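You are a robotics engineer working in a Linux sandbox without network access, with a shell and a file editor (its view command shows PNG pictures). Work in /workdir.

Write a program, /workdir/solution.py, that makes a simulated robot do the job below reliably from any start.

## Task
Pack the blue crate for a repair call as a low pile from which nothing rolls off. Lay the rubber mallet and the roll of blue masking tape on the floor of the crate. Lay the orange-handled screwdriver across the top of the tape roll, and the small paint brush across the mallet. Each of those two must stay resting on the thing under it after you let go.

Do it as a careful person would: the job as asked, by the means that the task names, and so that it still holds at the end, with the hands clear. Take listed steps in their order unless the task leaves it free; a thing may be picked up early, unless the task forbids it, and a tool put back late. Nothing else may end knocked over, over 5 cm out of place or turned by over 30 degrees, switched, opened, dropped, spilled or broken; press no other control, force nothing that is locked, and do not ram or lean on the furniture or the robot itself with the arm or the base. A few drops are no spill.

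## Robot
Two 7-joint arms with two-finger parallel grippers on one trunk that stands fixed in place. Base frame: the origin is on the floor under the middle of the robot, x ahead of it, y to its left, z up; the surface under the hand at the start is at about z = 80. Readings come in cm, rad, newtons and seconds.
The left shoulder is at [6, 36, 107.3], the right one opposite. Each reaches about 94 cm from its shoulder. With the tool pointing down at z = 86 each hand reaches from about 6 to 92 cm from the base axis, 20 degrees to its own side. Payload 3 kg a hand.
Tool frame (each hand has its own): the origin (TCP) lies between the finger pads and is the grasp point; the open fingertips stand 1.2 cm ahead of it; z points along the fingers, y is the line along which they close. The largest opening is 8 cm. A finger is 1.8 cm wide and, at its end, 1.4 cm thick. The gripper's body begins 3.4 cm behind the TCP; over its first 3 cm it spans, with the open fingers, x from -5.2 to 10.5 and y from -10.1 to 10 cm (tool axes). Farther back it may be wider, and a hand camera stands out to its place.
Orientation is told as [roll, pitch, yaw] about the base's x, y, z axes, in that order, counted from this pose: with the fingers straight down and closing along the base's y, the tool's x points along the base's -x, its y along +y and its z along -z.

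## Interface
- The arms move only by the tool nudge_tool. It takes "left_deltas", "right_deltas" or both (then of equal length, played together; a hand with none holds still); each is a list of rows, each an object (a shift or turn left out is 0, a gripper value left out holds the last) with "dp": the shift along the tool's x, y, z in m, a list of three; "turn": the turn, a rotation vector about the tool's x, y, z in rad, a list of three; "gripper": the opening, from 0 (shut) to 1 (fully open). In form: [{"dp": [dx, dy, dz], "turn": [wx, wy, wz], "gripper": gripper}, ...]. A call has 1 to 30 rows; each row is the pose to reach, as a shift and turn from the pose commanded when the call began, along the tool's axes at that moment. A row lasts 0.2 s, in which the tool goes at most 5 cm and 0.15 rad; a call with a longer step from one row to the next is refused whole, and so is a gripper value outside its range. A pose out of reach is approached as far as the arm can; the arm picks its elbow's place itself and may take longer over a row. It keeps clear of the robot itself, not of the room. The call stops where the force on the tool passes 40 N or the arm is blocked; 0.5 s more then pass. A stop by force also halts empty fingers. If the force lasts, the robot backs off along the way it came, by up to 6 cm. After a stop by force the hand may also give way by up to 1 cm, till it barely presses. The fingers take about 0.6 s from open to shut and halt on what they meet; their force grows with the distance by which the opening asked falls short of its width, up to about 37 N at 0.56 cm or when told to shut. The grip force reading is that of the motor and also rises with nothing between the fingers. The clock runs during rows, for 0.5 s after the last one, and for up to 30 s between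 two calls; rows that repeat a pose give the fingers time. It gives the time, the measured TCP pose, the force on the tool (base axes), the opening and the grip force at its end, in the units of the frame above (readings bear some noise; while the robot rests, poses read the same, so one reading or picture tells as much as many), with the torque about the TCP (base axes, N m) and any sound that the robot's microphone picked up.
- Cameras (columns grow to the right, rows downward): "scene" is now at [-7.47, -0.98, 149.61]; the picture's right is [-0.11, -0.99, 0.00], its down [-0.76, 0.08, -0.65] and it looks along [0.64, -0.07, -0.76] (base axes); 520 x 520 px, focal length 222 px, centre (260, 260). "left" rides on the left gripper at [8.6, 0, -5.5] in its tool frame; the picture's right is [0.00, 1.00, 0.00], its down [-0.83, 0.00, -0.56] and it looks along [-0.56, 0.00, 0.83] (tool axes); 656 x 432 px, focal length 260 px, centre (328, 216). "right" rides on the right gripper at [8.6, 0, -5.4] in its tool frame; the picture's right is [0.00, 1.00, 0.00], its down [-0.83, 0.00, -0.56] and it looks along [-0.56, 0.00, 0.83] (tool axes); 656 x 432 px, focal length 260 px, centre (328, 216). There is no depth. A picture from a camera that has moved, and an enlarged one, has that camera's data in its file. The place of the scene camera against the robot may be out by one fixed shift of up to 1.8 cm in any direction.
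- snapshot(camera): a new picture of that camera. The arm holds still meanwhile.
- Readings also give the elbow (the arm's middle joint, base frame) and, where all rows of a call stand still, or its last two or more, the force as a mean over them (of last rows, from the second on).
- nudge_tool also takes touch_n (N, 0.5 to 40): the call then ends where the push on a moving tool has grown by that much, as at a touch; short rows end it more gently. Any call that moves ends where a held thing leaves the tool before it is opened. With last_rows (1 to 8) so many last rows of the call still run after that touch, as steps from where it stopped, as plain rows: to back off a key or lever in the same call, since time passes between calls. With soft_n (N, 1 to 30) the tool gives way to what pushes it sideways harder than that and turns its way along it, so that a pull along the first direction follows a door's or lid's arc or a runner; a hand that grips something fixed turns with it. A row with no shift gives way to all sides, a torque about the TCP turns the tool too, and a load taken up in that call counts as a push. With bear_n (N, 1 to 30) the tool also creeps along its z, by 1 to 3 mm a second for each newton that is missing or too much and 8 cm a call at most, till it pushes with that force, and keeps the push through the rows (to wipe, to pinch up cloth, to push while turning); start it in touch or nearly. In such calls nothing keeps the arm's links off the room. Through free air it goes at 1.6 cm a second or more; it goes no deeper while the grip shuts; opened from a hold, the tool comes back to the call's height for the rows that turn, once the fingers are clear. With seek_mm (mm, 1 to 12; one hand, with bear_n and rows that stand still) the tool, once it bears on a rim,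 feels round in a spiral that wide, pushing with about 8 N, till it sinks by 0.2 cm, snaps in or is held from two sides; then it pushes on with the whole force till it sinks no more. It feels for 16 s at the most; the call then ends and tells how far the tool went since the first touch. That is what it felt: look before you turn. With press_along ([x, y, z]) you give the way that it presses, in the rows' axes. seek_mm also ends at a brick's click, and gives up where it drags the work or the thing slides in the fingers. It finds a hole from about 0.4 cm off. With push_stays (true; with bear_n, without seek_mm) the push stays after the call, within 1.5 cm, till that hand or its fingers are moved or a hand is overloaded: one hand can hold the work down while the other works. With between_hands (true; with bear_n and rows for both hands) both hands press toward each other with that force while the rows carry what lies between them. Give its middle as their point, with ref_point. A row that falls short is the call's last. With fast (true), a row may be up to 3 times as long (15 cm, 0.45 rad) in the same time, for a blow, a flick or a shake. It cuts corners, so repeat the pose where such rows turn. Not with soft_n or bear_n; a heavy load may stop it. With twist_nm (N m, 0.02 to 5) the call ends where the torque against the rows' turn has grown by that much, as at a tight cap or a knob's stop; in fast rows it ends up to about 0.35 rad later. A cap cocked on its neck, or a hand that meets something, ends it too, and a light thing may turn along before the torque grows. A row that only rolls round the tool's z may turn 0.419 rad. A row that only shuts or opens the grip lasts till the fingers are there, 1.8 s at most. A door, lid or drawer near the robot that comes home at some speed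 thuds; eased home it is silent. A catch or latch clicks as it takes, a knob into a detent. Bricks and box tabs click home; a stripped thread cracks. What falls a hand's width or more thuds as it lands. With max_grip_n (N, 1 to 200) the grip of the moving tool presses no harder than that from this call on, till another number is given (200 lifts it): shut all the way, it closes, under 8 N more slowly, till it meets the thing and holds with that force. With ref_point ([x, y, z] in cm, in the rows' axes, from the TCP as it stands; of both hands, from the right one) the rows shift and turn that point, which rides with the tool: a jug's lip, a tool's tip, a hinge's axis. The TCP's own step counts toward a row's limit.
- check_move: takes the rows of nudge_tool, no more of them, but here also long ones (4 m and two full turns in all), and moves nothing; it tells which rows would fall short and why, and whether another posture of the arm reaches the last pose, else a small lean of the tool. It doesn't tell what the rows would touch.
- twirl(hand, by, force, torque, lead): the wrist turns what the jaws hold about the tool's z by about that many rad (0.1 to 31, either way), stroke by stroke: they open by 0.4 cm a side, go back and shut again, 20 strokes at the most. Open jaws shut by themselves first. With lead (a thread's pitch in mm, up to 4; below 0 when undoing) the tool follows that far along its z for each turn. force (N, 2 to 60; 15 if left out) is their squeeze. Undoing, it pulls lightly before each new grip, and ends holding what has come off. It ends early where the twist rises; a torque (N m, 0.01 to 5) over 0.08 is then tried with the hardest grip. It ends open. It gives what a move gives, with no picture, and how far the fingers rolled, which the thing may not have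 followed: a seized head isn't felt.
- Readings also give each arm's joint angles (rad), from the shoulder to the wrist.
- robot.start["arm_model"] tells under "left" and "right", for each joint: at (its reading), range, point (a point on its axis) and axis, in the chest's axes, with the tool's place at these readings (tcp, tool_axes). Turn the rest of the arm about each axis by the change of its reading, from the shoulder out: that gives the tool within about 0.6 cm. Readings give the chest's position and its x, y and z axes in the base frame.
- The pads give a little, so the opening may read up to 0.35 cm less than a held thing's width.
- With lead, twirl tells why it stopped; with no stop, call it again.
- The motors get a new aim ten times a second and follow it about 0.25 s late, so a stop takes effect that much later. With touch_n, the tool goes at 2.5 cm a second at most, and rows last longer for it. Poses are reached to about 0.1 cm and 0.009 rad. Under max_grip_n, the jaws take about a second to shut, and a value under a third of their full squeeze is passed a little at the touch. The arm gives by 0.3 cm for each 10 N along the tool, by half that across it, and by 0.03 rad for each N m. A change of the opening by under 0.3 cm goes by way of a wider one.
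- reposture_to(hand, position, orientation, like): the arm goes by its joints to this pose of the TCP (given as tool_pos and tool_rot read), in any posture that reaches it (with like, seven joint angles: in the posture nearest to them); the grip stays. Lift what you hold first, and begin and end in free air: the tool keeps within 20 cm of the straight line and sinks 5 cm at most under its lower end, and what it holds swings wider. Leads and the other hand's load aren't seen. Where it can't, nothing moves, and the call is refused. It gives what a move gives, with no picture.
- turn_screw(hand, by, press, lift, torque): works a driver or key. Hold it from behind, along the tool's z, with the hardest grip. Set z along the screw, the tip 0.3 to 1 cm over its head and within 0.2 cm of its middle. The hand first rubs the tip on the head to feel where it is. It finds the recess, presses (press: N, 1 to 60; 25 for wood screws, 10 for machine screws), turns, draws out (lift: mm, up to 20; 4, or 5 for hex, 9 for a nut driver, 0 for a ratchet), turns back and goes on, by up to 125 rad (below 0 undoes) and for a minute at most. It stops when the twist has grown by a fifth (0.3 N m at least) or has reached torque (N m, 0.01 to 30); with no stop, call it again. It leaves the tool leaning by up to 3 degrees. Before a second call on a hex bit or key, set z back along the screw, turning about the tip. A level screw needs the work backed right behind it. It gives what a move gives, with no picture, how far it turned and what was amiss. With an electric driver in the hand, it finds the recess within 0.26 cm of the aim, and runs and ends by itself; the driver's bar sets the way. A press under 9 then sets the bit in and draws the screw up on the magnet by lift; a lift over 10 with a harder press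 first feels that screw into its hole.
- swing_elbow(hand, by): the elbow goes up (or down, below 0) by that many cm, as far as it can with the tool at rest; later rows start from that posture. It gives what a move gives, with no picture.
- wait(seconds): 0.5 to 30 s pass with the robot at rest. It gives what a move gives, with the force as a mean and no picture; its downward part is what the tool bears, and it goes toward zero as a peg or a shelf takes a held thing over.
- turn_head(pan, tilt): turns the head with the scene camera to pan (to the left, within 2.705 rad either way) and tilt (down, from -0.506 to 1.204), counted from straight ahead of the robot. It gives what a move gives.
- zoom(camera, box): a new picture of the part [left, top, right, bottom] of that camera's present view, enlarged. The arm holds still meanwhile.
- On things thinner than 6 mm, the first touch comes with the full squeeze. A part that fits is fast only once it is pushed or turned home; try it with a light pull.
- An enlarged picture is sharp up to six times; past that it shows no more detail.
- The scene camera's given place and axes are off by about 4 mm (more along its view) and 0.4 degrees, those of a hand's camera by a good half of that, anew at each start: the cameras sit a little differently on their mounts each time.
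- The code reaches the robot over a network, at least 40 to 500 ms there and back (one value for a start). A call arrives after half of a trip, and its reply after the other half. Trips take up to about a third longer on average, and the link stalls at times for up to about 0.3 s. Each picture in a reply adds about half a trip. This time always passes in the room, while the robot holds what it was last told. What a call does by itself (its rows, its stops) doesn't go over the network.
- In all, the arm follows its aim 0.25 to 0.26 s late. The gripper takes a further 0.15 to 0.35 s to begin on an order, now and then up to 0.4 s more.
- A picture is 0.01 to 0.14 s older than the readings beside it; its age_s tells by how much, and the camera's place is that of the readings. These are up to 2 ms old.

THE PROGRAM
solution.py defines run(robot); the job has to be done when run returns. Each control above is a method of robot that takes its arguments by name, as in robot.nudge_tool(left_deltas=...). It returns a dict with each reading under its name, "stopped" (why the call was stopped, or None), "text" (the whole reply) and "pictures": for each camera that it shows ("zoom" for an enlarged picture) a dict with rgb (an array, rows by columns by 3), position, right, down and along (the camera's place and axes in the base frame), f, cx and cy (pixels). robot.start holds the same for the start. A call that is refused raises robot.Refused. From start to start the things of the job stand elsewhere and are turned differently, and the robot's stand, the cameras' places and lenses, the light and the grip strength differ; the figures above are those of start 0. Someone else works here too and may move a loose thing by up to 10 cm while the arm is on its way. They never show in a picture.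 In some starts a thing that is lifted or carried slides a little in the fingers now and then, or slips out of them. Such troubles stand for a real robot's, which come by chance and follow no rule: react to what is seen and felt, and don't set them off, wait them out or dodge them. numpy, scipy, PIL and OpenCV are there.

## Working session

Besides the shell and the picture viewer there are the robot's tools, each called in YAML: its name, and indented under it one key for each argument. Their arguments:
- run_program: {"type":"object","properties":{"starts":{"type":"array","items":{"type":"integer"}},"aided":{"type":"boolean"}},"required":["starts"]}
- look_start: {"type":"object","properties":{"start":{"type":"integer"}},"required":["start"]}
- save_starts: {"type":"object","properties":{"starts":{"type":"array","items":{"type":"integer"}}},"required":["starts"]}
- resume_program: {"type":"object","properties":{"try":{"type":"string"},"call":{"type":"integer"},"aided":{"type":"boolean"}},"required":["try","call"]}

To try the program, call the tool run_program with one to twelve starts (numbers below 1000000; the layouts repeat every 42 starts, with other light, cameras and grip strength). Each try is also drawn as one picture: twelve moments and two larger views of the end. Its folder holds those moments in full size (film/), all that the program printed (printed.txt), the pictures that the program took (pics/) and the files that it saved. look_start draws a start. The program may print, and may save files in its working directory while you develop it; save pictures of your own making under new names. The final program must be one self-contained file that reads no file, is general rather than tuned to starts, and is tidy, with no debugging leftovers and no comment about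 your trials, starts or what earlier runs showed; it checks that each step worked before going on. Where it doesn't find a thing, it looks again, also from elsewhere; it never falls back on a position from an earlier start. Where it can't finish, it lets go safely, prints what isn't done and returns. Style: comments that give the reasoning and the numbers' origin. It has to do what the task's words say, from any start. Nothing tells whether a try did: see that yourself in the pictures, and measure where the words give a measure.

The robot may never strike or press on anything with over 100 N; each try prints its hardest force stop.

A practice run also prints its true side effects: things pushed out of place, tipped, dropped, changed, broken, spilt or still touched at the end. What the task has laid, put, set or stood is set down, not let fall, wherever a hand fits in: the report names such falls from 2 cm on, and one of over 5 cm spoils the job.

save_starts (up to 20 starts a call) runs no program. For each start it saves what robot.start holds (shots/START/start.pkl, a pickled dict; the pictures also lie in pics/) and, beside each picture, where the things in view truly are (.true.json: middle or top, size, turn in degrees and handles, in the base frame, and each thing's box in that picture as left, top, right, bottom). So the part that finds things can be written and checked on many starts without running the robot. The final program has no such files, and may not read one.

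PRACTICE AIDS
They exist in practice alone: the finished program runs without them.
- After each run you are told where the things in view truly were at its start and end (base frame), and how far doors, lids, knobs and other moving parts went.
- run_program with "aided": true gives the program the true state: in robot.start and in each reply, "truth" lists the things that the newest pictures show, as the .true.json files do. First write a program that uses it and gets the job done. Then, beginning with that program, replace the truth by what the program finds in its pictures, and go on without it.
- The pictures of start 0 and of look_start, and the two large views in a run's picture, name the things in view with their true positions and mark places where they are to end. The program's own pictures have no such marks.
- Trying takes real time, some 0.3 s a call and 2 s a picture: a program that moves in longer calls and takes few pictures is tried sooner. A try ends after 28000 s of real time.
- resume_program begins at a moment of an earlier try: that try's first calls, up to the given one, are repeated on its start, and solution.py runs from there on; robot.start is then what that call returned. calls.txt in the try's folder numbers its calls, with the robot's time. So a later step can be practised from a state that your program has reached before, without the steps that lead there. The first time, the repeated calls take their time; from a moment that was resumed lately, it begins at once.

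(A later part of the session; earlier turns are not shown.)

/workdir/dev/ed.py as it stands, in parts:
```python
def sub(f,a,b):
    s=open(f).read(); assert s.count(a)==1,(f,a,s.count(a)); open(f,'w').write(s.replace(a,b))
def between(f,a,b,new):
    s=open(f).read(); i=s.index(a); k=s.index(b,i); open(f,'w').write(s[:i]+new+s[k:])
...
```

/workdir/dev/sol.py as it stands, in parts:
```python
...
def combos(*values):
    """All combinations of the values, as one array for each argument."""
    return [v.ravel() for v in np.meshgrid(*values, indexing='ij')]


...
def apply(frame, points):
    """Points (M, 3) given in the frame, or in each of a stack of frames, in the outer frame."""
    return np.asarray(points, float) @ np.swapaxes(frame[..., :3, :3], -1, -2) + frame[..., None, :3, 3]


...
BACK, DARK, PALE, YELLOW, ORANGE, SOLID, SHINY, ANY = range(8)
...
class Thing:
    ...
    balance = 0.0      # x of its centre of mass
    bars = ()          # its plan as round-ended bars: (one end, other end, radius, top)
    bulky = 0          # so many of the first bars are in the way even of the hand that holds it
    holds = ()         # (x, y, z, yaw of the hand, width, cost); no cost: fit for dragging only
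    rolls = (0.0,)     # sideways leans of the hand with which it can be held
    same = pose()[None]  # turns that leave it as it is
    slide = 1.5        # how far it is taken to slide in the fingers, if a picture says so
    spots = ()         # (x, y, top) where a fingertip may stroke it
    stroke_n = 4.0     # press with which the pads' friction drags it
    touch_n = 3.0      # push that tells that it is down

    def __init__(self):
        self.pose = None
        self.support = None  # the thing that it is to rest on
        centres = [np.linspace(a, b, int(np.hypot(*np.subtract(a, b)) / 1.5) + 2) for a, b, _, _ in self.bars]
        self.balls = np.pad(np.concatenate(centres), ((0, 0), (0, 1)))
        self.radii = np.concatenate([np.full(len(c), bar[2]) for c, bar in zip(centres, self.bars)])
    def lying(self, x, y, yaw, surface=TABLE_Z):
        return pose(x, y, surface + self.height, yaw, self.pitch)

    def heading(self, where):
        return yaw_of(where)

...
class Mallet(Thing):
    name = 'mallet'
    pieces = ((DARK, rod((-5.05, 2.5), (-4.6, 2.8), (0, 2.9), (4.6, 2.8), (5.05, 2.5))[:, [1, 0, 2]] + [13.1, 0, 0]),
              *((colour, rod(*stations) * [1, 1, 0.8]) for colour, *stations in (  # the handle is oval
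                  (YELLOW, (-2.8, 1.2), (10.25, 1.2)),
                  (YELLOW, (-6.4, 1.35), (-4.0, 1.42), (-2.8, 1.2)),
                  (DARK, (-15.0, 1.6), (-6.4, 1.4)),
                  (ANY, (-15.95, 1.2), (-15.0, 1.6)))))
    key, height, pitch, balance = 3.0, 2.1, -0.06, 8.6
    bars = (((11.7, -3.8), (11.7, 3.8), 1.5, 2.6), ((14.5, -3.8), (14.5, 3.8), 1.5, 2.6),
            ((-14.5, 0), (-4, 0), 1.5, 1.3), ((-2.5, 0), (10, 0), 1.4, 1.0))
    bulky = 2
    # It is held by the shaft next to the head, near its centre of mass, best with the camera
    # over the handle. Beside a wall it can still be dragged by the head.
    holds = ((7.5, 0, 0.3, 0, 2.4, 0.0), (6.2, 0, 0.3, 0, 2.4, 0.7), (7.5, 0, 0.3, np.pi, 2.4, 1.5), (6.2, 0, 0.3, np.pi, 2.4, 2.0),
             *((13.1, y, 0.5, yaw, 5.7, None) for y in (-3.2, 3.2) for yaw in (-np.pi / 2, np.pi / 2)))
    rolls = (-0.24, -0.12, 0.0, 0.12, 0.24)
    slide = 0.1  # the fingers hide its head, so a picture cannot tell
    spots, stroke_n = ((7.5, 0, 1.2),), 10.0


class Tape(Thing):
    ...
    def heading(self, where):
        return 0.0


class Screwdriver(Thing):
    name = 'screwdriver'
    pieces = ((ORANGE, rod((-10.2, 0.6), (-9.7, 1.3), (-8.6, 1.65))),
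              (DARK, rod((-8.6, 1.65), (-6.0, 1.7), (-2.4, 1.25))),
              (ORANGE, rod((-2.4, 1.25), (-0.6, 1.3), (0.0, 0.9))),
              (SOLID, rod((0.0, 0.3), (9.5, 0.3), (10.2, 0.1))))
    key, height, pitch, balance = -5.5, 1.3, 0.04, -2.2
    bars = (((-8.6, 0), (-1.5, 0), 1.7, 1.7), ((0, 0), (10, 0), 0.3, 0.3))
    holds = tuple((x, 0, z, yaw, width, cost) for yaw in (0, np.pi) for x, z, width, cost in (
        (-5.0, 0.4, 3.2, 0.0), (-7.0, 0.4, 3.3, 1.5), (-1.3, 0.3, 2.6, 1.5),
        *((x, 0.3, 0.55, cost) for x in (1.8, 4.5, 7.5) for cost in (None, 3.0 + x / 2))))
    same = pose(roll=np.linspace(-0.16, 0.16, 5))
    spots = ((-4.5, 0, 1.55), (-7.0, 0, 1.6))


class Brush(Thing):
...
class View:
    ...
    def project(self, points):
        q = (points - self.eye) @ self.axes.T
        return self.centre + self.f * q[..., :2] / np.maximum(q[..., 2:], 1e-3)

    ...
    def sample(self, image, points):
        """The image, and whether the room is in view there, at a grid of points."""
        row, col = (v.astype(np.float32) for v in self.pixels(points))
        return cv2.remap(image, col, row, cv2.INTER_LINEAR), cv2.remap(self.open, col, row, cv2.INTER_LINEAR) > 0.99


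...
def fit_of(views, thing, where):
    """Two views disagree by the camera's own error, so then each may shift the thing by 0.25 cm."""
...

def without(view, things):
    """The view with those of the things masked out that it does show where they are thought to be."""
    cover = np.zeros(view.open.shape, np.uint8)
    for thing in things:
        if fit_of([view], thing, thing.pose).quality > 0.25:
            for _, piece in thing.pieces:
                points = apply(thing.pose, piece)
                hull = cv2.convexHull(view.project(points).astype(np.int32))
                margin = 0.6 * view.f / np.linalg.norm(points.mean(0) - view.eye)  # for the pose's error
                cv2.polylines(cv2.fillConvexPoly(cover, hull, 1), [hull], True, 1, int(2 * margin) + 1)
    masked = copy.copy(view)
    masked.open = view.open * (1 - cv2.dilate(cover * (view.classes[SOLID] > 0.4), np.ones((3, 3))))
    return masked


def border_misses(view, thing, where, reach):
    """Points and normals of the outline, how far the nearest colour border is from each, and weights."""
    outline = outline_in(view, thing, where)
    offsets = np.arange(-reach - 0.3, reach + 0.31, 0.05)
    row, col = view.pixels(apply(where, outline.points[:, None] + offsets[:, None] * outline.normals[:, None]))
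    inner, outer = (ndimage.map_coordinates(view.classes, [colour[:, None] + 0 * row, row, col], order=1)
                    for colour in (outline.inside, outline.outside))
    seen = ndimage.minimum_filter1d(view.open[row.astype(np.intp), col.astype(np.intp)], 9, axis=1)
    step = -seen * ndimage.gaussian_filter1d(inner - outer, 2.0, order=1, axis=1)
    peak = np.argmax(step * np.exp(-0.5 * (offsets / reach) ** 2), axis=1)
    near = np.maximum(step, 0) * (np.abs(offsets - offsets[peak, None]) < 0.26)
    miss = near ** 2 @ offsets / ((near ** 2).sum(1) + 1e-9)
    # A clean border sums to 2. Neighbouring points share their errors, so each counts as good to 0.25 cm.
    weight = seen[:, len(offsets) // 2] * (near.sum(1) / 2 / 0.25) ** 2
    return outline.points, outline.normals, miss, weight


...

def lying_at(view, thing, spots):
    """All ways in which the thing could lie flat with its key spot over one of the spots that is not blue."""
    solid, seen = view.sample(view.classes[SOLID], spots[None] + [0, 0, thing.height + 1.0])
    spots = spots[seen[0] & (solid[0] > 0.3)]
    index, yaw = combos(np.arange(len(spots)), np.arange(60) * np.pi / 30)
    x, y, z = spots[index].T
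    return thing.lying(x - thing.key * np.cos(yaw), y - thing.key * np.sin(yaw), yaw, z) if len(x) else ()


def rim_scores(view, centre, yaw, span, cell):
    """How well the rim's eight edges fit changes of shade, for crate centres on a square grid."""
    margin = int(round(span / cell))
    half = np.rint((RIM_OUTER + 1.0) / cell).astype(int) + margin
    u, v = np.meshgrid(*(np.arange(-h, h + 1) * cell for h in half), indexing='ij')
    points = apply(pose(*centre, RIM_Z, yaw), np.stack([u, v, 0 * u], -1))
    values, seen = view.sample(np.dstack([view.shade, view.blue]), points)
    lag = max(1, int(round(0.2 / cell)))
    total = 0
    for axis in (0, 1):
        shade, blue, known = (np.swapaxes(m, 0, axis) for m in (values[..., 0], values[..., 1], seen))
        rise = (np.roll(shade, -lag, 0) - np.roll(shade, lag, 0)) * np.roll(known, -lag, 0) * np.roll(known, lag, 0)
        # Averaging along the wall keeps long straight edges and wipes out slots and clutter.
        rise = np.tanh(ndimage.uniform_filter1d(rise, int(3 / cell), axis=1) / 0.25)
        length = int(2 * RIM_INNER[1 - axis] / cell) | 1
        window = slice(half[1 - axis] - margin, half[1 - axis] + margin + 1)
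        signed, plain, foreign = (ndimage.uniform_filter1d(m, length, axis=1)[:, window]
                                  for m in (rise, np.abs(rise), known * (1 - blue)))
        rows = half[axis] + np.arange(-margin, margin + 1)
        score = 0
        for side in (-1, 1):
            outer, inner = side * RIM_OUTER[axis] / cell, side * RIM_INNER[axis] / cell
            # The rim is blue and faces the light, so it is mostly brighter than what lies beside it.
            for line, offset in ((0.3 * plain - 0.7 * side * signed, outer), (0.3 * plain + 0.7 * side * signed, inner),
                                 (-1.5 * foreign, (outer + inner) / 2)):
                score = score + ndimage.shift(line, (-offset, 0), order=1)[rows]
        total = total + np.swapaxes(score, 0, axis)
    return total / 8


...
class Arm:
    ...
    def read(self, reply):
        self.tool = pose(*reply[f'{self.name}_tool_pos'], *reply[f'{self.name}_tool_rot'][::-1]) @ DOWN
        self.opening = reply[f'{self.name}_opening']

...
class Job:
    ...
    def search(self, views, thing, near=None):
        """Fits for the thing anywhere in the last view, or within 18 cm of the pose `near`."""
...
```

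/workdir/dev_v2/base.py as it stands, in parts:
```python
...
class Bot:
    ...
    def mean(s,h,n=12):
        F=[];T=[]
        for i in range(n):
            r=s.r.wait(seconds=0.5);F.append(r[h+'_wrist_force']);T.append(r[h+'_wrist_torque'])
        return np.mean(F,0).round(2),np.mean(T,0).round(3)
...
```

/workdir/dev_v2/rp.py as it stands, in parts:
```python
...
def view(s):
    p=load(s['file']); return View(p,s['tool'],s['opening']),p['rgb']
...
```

```bash
cd /workdir && for s in 13 2 3 4 7; do echo == $s; grep -E "PICK|STROKE|DRAG|SETBACK|FIND|down \(|crossing|END|False" runs/016_start$s/log.txt | cut -c1-170; done
```

```text
== 13
[10 32s] PICK mallet left c1.0 o5.0 tilt14 (73.34,19.99,82.49 y179.2 p-11.9 r6.7) at [7.5 0.  0.3] stop None
[31 80s]  down (67.15,-5.00,82.70 y-21.2 p-3.4 r0.0) dz-0.28
[38 90s] PICK tape left c0.0 o4.4 tilt1 (81.73,27.44,81.62 y-160.6 p1.2 r0.3) at [-0.   4.7  0.3] stop None
[58 136s]  down (58.70,-11.85,81.85 y-104.0 p-0.0 r0.0) dz0.09
[66 154s] STROKE screwdriver right c13.7 (94.51,-32.95,84.86 y-11.3 p-31.8 r31.8) (91.05,-33.47,84.75 y-5.2 p-23.1 r23.1)
[81 185s] STROKE screwdriver right c10.2 (93.33,-33.14,84.81 y-8.1 p-27.8 r27.8) (89.17,-33.97,84.81 y-8.1 p-27.8 r27.8)
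[96 216s] PICK screwdriver right c12.2 o8.0 tilt9 (88.27,-34.54,82.30 y100.9 p-0.4 r-9.1) at [-7.  0.  1.] stop None
[118 260s]  down (56.76,-14.29,84.04 y-135.0 p4.0 r4.6) dz-0.08
[126 275s] PICK brush right c0.7 o6.1 tilt0 (58.39,-37.21,81.46 y-44.7 p-0.0 r0.1) at [ 2.5 -0.   0.8] stop None
[146 319s]  down (69.96,-6.35,84.18 y70.4 p0.6 r-1.8) dz0.15
[147 319s]  crossing [0.45 2.92] true [0.36 3.1 ] (69.96,-6.39,84.18 y70.5 p-0.4 r-1.7)
[159 342s] END real 693 tries {'mallet': (1, 1), 'tape': (1, 1), 'screwdriver': (3, 1), 'brush': (1, 1)}
== 2
[10 34s] PICK mallet left c3.1 o5.0 tilt8 (68.51,29.96,82.25 y179.8 p3.3 r6.8) at [7.5 0.  0.3] stop None
[22 62s] SETBACK the mallet slipped out of the fingers
[24 65s] FIND mallet
[33 90s] PICK mallet left c5.5 o8.0 tilt7 (70.39,30.55,82.25 y-176.5 p1.7 r6.6) at [ 7.5 -0.   0.3] stop None
[54 142s]  down (66.45,7.24,82.70 y-7.2 p-3.4 r0.0) dz-0.39
[61 152s] PICK tape left c0.0 o4.4 tilt1 (73.64,42.63,81.58 y-106.7 p0.6 r0.1) at [0.  4.7 0.3] stop None
[73 181s] SETBACK the tape slipped out of the fingers
[73 181s] FIND tape
[81 205s] PICK tape left c0.4 o4.4 tilt7 (68.10,26.97,81.58 y-53.0 p-6.9 r-0.5) at [-0.   4.7  0.4] stop None
[101 246s]  down (59.98,-1.32,81.85 y-90.0 p-0.0 r0.0) dz0.65
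[109 263s] PICK screwdriver right c0.5 o5.8 tilt5 (82.39,-24.60,81.94 y151.7 p-0.3 r-4.7) at [-5.  -0.   0.4] stop None
[115 278s] SETBACK the screwdriver lies elsewhere now
[117 283s] PICK screwdriver right c1.3 o5.8 tilt14 (88.31,-26.14,81.95 y-37.2 p-13.5 r4.4) at [-5.   0.   0.5] stop None
[121 293s] SETBACK the screwdriver lies elsewhere now
[121 293s] PICK screwdriver right c2.8 o5.8 tilt21 (89.12,-26.37,82.07 y148.8 p20.2 r-5.2) at [-5.1 -0.   0.5] stop None
[142 340s]  down (58.24,-4.09,84.04 y-120.0 p4.0 r-0.0) dz0.18
[149 350s] PICK brush right c0.9 o6.1 tilt0 (60.00,-35.88,81.48 y27.6 p0.2 r-0.3) at [ 2.5 -0.   0.9] stop None
[169 394s]  down (69.52,6.46,84.04 y83.5 p0.0 r-1.0) dz0.41
[170 394s]  crossing [0.31 3.03] true [0.28 3.46] (69.55,6.65,84.16 y83.1 p-1.1 r-0.9)
[172 395s]  crossing [0.36 3.13] true [0.38 3.47] (69.56,6.56,84.19 y83.4 p-1.2 r-0.9)
[174 397s]  crossing [0.46 3.18] true [0.48 3.48] (69.58,6.47,84.21 y83.5 p-1.2 r-0.8)
[186 422s] END real 832 tries {'mallet': (2, 1), 'tape': (2, 1), 'screwdriver': (3, 1), 'brush': (1, 1)}
== 3
[10 31s] PICK mallet left c1.6 o5.0 tilt14 (79.59,17.99,82.68 y3.7 p-12.5 r6.7) at [ 7.5 -0.   0.3] stop None
[20 53s] SETBACK the mallet slipped out of the fingers
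[22 57s] FIND mallet
[30 79s] PICK mallet left c1.6 o5.0 tilt14 (79.83,18.43,82.51 y4.1 p-11.9 r6.5) at [7.5 0.  0.3] stop None
[50 121s]  down (69.42,-6.54,82.70 y-38.7 p-3.4 r-0.0) dz-0.23
[57 129s] PICK tape left c0.0 o4.4 tilt0 (59.05,30.68,81.61 y-131.3 p0.4 r0.1) at [0.  4.7 0.3] stop None
[77 172s]  down (59.18,-10.51,81.85 y-122.0 p-0.0 r0.0) dz0.11
[85 190s] PICK screwdriver right c2.3 o5.8 tilt9 (81.57,-38.65,81.94 y157.0 p-7.2 r-4.6) at [-5.   0.   0.4] stop None
[105 235s]  down (61.12,-12.67,84.04 y-52.5 p4.0 r0.0) dz0.13
[112 247s] PICK brush right c0.6 o6.1 tilt0 (67.63,-50.80,81.46 y-63.8 p-0.0 r0.1) at [2.5 0.  0.9] stop None
[132 292s]  down (70.95,-8.45,84.16 y53.4 p0.5 r-1.7) dz0.02
[133 292s]  crossing [0.47 1.98] true [0.28 2.24] (70.94,-8.48,84.12 y53.7 p0.4 r-1.9)
[145 314s] END real 623 tries {'mallet': (2, 1), 'tape': (1, 1), 'screwdriver': (1, 1), 'brush': (1, 1)}
== 4
[10 31s] PICK mallet left c1.5 o5.0 tilt6 (74.56,19.80,82.67 y179.9 p-6.3 r0.0) at [ 7.5 -0.   0.3] stop (70.00,11.50,82.10 y179.9 p-3.4 r0.0)
[29 73s]  down (70.00,11.50,82.10 y179.9 p-3.4 r0.0) dz-0.09
[36 90s] PICK mallet right c0.8 o5.0 tilt7 (62.50,11.44,82.82 y-179.7 p-6.5 r-0.4) at [ 7.5 -0.   0.3] stop None
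[58 141s]  down (74.85,-11.90,82.70 y-19.2 p-3.4 r0.0) dz-0.14
[66 157s] PICK tape left c1.1 o4.4 tilt5 (80.68,36.41,81.59 y-164.4 p-4.9 r-0.1) at [-0.   4.7  0.3] stop None
[78 187s] SETBACK the tape slipped out of the fingers
[78 187s] FIND tape
[83 203s] PICK tape left c1.4 o4.4 tilt7 (73.78,10.24,81.55 y-48.5 p-7.0 r-0.0) at [0.  4.7 0.3] stop None
[103 248s]  down (66.21,-19.11,81.85 y32.0 p-0.0 r0.0) dz0.30
[111 268s] PICK screwdriver right c2.7 o5.8 tilt9 (85.99,-50.03,82.13 y52.5 p0.3 r-9.3) at [-5.  -0.   0.6] stop None
[131 309s]  down (64.00,-16.98,84.04 y135.0 p4.0 r0.0) dz0.20
[138 322s] PICK brush right c0.6 o6.1 tilt1 (61.49,-50.94,81.47 y-48.6 p1.0 r-0.1) at [ 2.5 -0.   0.9] stop None
[158 366s]  down (76.62,-13.08,84.06 y72.0 p0.2 r-0.8) dz0.30
[159 366s]  crossing [0.26 1.93] true [0.16 2.59] (76.77,-12.87,84.10 y72.1 p-0.6 r-0.7)
[161 367s]  crossing [0.54 1.92] true [0.48 2.59] (76.65,-13.13,84.12 y72.1 p-0.7 r-0.7)
[173 391s] END real 786 tries {'mallet': (2, 1), 'tape': (2, 1), 'screwdriver': (1, 1), 'brush': (1, 1)}
== 7
[9 13s] PICK mallet right c1.8 o5.0 tilt8 (63.14,13.70,82.43 y179.2 p-4.5 r-6.8) at [7.5 0.  0.3] stop None
[30 69s]  down (85.18,-16.37,82.70 y103.7 p-3.4 r0.0) dz-0.27
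[37 80s] PICK tape right c1.5 o4.4 tilt15 (62.42,24.58,81.65 y14.6 p-14.5 r0.1) at [0.  4.7 0.4] stop None
[58 125s]  down (76.14,-22.78,81.85 y23.0 p-0.0 r0.0) dz0.16
[66 140s] PICK screwdriver right c2.0 o5.8 tilt8 (73.95,-47.30,81.94 y14.2 p7.1 r4.7) at [-5.   0.   0.4] stop None
[86 179s]  down (74.66,-20.43,84.04 y120.0 p4.0 r4.6) dz0.14
[93 190s] PICK brush right c1.2 o6.1 tilt7 (60.18,-48.22,81.57 y38.3 p7.4 r-0.2) at [2.5 0.  1. ] stop None
[113 232s]  down (84.93,-12.62,83.93 y-164.8 p0.9 r0.3) dz0.41
[114 232s]  crossing [0.27 3.06] true [0.08 3.47] (84.80,-12.69,84.00 y-164.8 p-0.2 r0.3)
[116 233s]  crossing [0.42 3.02] true [0.28 3.42] (84.96,-12.72,84.01 y-164.8 p-0.1 r0.3)
[129 260s] END real 550 tries {'mallet': (1, 1), 'tape': (1, 1), 'screwdriver': (1, 1), 'brush': (1, 1)}
```

```bash
cd /workdir && python - <<'E'
import re,glob,numpy as np
S={'survey':[],'down':[],'put':[],'back':[]}
for f in sorted(glob.glob('runs/01[346]_start*/log.txt')):
    L=open(f).read().split('\n'); first=True; row=[]
    for i,l in enumerate(L):
        m=re.search(r' crate \(.*ERR s(\S+) l(\S+) y(\S+)',l)
        if m:
            e=[float(x) for x in m.groups()]
            k='survey' if first else 'put' if ' held ' in L[i+1] else 'down' if ' see ' in L[i-1] and l.split()[0]==L[i-1].split()[0] and ('PICK' in L[i-2] or 'STROKE' in L[i-2]) else 'back'
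            first=False; S[k].append(e); row.append(f'{k[0]}{np.hypot(*e[:2]):.1f}')
    print(f[5:17],' '.join(row))
for k,v in S.items():
    v=np.array(v); print(k,len(v),np.sqrt((v**2).mean(0)).round(2),np.abs(v).max(0))
E
```

```text
013_start0/l s0.2 d1.2 d0.4 p0.3 b0.4 p0.4 b0.4 p0.3 b0.1 d0.2 d0.4 p0.2 b0.1 b0.1
013_start1/l s0.2 d0.3 p0.3 b0.2 d0.7 p0.1 b0.3 d0.3 p0.3 b0.3 d0.3 p0.1 b0.3 b0.3
013_start14/ s0.1 d0.4 d0.4 p0.2 b0.1 d0.1 p0.2 b0.1 d0.3 p0.1 b0.0 d0.2 d0.4 d0.1 p0.1 b0.1 d0.3 p0.0 b0.1 b0.1
013_start5/l s0.3 p0.2 b0.2 p0.4 b0.2 p0.5 b0.4 d0.4 p0.4 b0.4 d1.0 d0.7 p0.4 b0.5 d1.0 d1.3 p0.6 b0.4 d1.0 d1.3 p0.6 b0.5 d0.4 p0.4 b0.5 b0.5
013_start8/l s0.4 d0.9 p0.3 b0.3 p0.2 b0.2 d1.0 d1.2 d1.2 p0.3 b0.3 p0.2 b0.2 b0.3
013_start9/l s0.4 p0.2 b0.3 d0.4 d0.4 d0.4 p0.1 b0.3 d0.5 d0.3 p0.1 b0.3 d0.0 d0.2 d0.0 d0.1 d0.0 d0.0 d0.0 d0.0 d0.1 d0.0 d0.1 d0.1
014_start10/ s0.4 d0.5 p0.2 b0.3 p0.4 b0.3 d0.3 p0.3 b0.4 d0.7 p0.4 b0.2 b0.3
014_start13/ s0.1 d0.3 d0.2 d0.2 d0.2 d0.3 d0.5 d0.5 p0.1 b0.1 p0.2 b0.3
014_start16/ s0.3 d0.5 d0.8 p0.6 b0.5 p0.3 b0.2 p0.3 b0.3 d0.3 p0.3 b0.3 b0.3
014_start17/ s0.3 d0.3 p0.5 b0.6 p0.2 b0.1 d0.5 p0.4 b0.3 d0.2 p0.3 b0.6 b0.5
014_start19/ s0.3 d0.8 p0.3 b0.2 p0.1 b0.4 p0.1 b0.1 d0.5 p0.1 b0.1 b0.1
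014_start6/l s0.3 d1.0 p0.4 b0.5 p0.7 b0.3 p0.4 b0.4 d1.6 p0.3 b0.3 b0.3
016_start0/l s0.2 d0.6 d1.4 d1.0 d0.5 p0.3
016_start13/ s0.1 d0.3 p0.1 b0.2 p0.2 b0.3 p0.2 b0.1 d0.5 p0.2 b0.1 b0.1
016_start2/l s0.3 d0.6 d0.7 p0.2 b0.5 d0.5 p0.1 b0.4 p0.3 b0.4 d0.4 p0.2 b0.1 b0.1
016_start3/l s0.1 p0.4 b0.4 d0.4 p0.4 b0.2 p0.2 b0.2 d0.2 p0.3 b0.3 b0.2
016_start4/l s0.2 d0.2 p0.1 b0.1 d0.6 p0.5 b0.5 p0.3 b0.2 d0.2 p0.1 b0.1 b0.1
016_start7/l s0.6 p0.5 b0.5 p1.6 b0.6 d1.1 p0.5 b0.7 d1.0 p0.5 b0.5 b0.6
survey 18 [0.21 0.21 0.46] [0.32 0.58 1.5 ]
down 82 [0.47 0.4  0.56] [1.29 1.13 2.  ]
put 71 [0.24 0.28 0.55] [0.69 1.49 1.5 ]
back 85 [0.23 0.23 0.49] [0.5  0.68 1.  ]
```

```bash
cd /workdir && cp -r dev dev_v3 && cd dev && cat ed.py rp.py t3.py t6.py t8.py
```

```text
def sub(f,a,b):
    s=open(f).read(); assert s.count(a)==1,(f,a,s.count(a)); open(f,'w').write(s.replace(a,b))
def between(f,a,b,new):
    s=open(f).read(); i=s.index(a); k=s.index(b,i); open(f,'w').write(s[:i]+new+s[k:])
g,v,p,j='p1_geom.py','p2_vision.py','p3_plan.py','p4_job.py'
# replay helpers: pictures of a run with their logged state
import pickle,glob,numpy as np,cv2,sys
sys.path.insert(0,'/workdir/dev')
from util import load
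from sol import *
import viz
def shots(run):
    d=f'/workdir/runs/{run}' if not run.startswith('/') else run
    S=pickle.load(open(d+'/pics.pkl','rb'))
    fs=[f for f in sorted(glob.glob(d+'/pics/*.png')) if not f.split('/')[-1].startswith('000_')]
    assert len(fs)==len(S),(len(fs),len(S))
    for s,f in zip(S,fs): s['file']=f
    return {s['n']:s for s in S}
def view(s):
    p=load(s['file']); return View(p,s['tool'],s['opening']),p['rgb']
def over(s,items,scale=2,box=None,crate=None):
    v,rgb=view(s); im=cv2.resize(rgb,None,fx=scale,fy=scale,interpolation=cv2.INTER_CUBIC)
    for t,p in items:
        if p is not None: viz.draw(im,v,t,p,scale)
    if box: im=im[box[1]*scale:box[3]*scale,box[0]*scale:box[2]*scale]
    return im
def save(ims,name='/workdir/dev/o.png',cols=2):
    h=max(i.shape[0] for i in ims); w=max(i.shape[1] for i in ims)
    rows=(len(ims)+cols-1)//cols; o=np.zeros((rows*h,cols*w,3),np.uint8)
    for k,i in enumerate(ims): o[k//cols*h:k//cols*h+i.shape[0],k%cols*w:k%cols*w+i.shape[1]]=i
    cv2.imwrite(name,o[...,::-1])
def tp(thing,t,z=None,pitch=None):
    P=thing.lying(*t['centre'][:2],np.radians(t['yaw']),FLOOR_Z if z is None else z)
    return P
from data import *
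from sol import *
import time
TB={0:(47,-55.5,38,100,-42),2:(47,-45.5,47.5,100,-31.5),6:(52,-55.5,38,105,-42),11:(47,-50.5,43,100,-36.5),14:(52,-50.5,43,105,-36.5)}
for k,j in((10,6),(12,6),(17,14),(18,14)):TB[k]=TB[j]
def room_of(k):
    T=truth(k); r=Room(); r.near,r.right,r.left,r.pile_front,r.pile_end=TB.get(k,TB[0])
    r.crate=pose(*T['crate']['centre'][:2],FLOOR_Z,np.radians(T['crate']['yaw']))
    for t in r.things: t.pose=t.lying(*T[t.name]['centre'][:2],np.radians(T[t.name]['yaw']))
    return r
def simulate(r,verbose=False):
    m=best_mirror(r); floor=floor_plan(r,m); line=str(m); ok=True; log=[]
    for t in r.things:
        line+=' | '+t.name[:3]
        for it in range(8):
            goals,gc=goals_for(r,t,*floor); p=plan_move(r,t,goals,gc)
            if p is None: line+=' NONE'; ok=False; t.pose=goals[gc.argmin()]; break
            log.append((t,t.pose,p)); S='LR'[p.side<0]
            if isinstance(p,Stroke):
                d=(p.end[:3,3]-p.start[:3,3])*[1,1,0]; line+=f" stroke{S}({p.cost:.0f},{np.degrees(tilt_of(p.start)):.0f}d,z{p.start[2,3]:.1f},{d[0]:.0f},{d[1]:.0f})"; t.pose=shifted(t.pose,0.55*d)
            elif p.stop is not None:
                line+=f" {'lift' if p.firm else 'drag'}{S}({p.cost:.0f},{np.degrees(tilt_of(p.tool)):.0f}d{'*' if p.opening==8 else ''}->{p.stop[0,3]:.0f},{p.stop[1,3]:.0f},{np.degrees(yaw_of(p.stop)):.0f})"; t.pose=t.lying(*p.stop[:2,3],yaw_of(p.stop),r.surface(p.stop))
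            else:
                line+=f" {S}({p.cost:.0f},{np.degrees(tilt_of(p.tool)):.0f}d{'*' if p.opening==8 else ''})"
                g=r.places(p.side,t,goals,gc,(inverse(p.gripped)@p.tool)[None],p.width)
                if g[0][0]>=IMPOSSIBLE: line+='!'
                t.pose=g[2][0]; break
        else: ok=False; line+=' STUCK'
    return ok,line,log
if __name__=='__main__':
  for k in range(20):
    t0=time.time(); ok,line,_=simulate(room_of(k)); print(k,line,round(time.time()-t0,1),flush=True)
from data import *
from sol import *
from t3 import TB,room_of
import time
for k in range(20):
    P=pics(k); T=truth(k); t0=time.time()
    views=[View(P[n],toolpose(P[n]),8.0) for n in list(P)[:5] if n in ('L','R','C','M')]
    j=Job.__new__(Job); j.room=r=room_of(k); line=''
    for t in r.things: t.pose=None
    for t in r.things:
        fits=[f for v in views for f in j.search([j.unexplained(v,t)],t)]
        ok=j.accept(t,fits); tt=T[t.name]
        d=lambda f:np.linalg.norm(f.pose[:2,3]-tt['centre'][:2])
        b=max(fits,key=merit); false=max([merit(f) for f in fits if d(f)>3],default=0)
        line+=f" | {t.name[:3]} {merit(b):.2f} e{d(b):.1f} f{false:.2f}"+('' if ok and d(b)<1.5 else ' BAD')
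    print(k,line,round(time.time()-t0,1),flush=True)
# replay two-view tracking after a put, and inspections
from rp import *
from t5 import fakejob,err
import re,time,sys
for run in sys.argv[1:]:
    S=shots(run); N=sorted(S); lines=open(f'/workdir/runs/{run}/log.txt').read().split('\n')
    last=None
    for ln in lines:
        if ' down (' in ln or 'INSPECT' in ln: last='pair'
        if 'ADVANCE' in ln: last=None
        m=re.match(r'\[(\d+) \d+s\]  see (\w+) ',ln)
        if m and last:
            n=int(m[1]); name=m[2]
            if n not in S: n=max(k for k in N if k<=n)
            s=S[n]; s0=S[N[N.index(n)-1]]
            if s0['thing'] or s0['cam']!=s['cam'] or name not in s['truth']: continue
            j=fakejob(s); t=[t for t in j.room.things if t.name==name][0]
            if not j.room.holds(t): continue
            t.pose=pose(*t.pose[:3,3],yaw_of(t.pose),pitch_of(t.pose))
            acc=j.accept; out=[]
            j.accept=lambda th,f:(out.append(f[0]),acc(th,f))[1]
            vs=[view(x)[0] for x in (s0,s)]
            t0=time.time(); ok=j.track(vs,t); f=out[0]
            extra=''
            if name=='screwdriver': extra=apply(inverse(pose(*f.pose[:3,3],yaw_of(f.pose))),[j.room.tape.pose[:3,3]])[0].round(1)
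            if name in('screwdriver','brush'):
                fs=j.search([j.unexplained(vs[1],t)],t)
                if fs: g=max(fs,key=merit); extra=f"{extra} | search q{g.quality:.2f} {err(g.pose,s['truth'][name])}"
            print(run,n,name,ok,f'q{f.quality:.2f}/{f.share:.2f}',err(f.pose,s['truth'][name]),extra,flush=True)
```

```bash
cd /workdir/dev && python - <<'E'
from ed import *
# --- shapes
sub(g,"""    stroke_n = 4.0     # press""","""    feet = ()          # (x, radius) of an end on which it can stand, leaning on the crate
    stroke_n = 4.0     # press""")
sub(g,"""    spots, stroke_n = ((7.5, 0, 1.2),), 10.0
""","""    spots, stroke_n = ((7.5, 0, 1.2),), 10.0
    feet = ((13.1, 2.9),)
""")
sub(g,"""    spots = ((-4.5, 0, 1.55), (-7.0, 0, 1.6))
""","""    spots = ((-4.5, 0, 1.55), (-7.0, 0, 1.6))
    feet = ((-8.6, 1.6),)
""")
# --- vision
between(v,"def without(view, things):","def border_misses",'''def without(view, things):
    """The view with those of the things masked out that it shows where they are thought to be, since
    parts of them could pass for another. Its list `present` leaves out the things that it shows gone."""
    masked, cover = copy.copy(view), np.zeros(view.open.shape, np.uint8)
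    fits = {thing: fit_of([view], thing, thing.pose) for thing in things}
    masked.present = [thing for thing, fit in fits.items() if fit.quality > 0.25 or fit.share < 0.4]
    for thing, fit in fits.items():
        if fit.quality > 0.25 and not isinstance(thing, Tape):  # the tape's thin ring passes for nothing else
            for _, piece in thing.pieces:
                points = apply(thing.pose, piece)
                hull = cv2.convexHull(view.project(points).astype(np.int32))
                margin = 0.6 * view.f / np.linalg.norm(points.mean(0) - view.eye)  # for the pose's error
                cv2.polylines(cv2.fillConvexPoly(cover, hull, 1), [hull], True, 1, int(2 * margin) + 1)
    masked.open = view.open * (1 - cv2.dilate(cover * (view.classes[SOLID] > 0.4), np.ones((3, 3))))
    return masked


''')
between(v,"def lying_at(view, thing, spots):","def rim_scores",'''def occupied(view, spots, height):
    """Each of the spots over which the view is not blue at this height, once for every heading."""
    solid, seen = view.sample(view.classes[SOLID], spots[None] + [0, 0, height])
    spots = spots[seen[0] & (solid[0] > 0.3)]
    index, yaw = combos(np.arange(len(spots)), np.arange(60) * np.pi / 30)
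    return spots[index], yaw


def lying_at(view, thing, spots):
    """All ways in which the thing could lie flat with its key spot over one of the spots."""
    spots, yaw = occupied(view, spots, thing.height + 1.0)
    x, y, z = spots.T
    return thing.lying(x - thing.key * np.cos(yaw), y - thing.key * np.sin(yaw), yaw, z)


def leaning_at(view, thing, spots, crate):
    """All ways in which the thing could stand on one of the spots with its -x end on or against the crate."""
    poses = [np.zeros((0, 4, 4))]
    for foot, radius in thing.feet:
        feet, yaw = occupied(view, spots, radius)
        ends = thing.balls[[0, -1], 0]
        length = np.ptp(thing.balls[:, 0]) if foot < 0 else foot - thing.balls[:, 0].min()
    return np.concatenate(poses)


''')
E
python - <<'E'
from scipy.spatial.transform import Rotation
import numpy as np, scipy
print(scipy.__version__)
try: print(Rotation.from_euler('xyz',np.zeros((0,3))).as_matrix().shape)
except Exception as e: print('ERR',e)
E
```

```text
1.16.1
(0, 3, 3)
```

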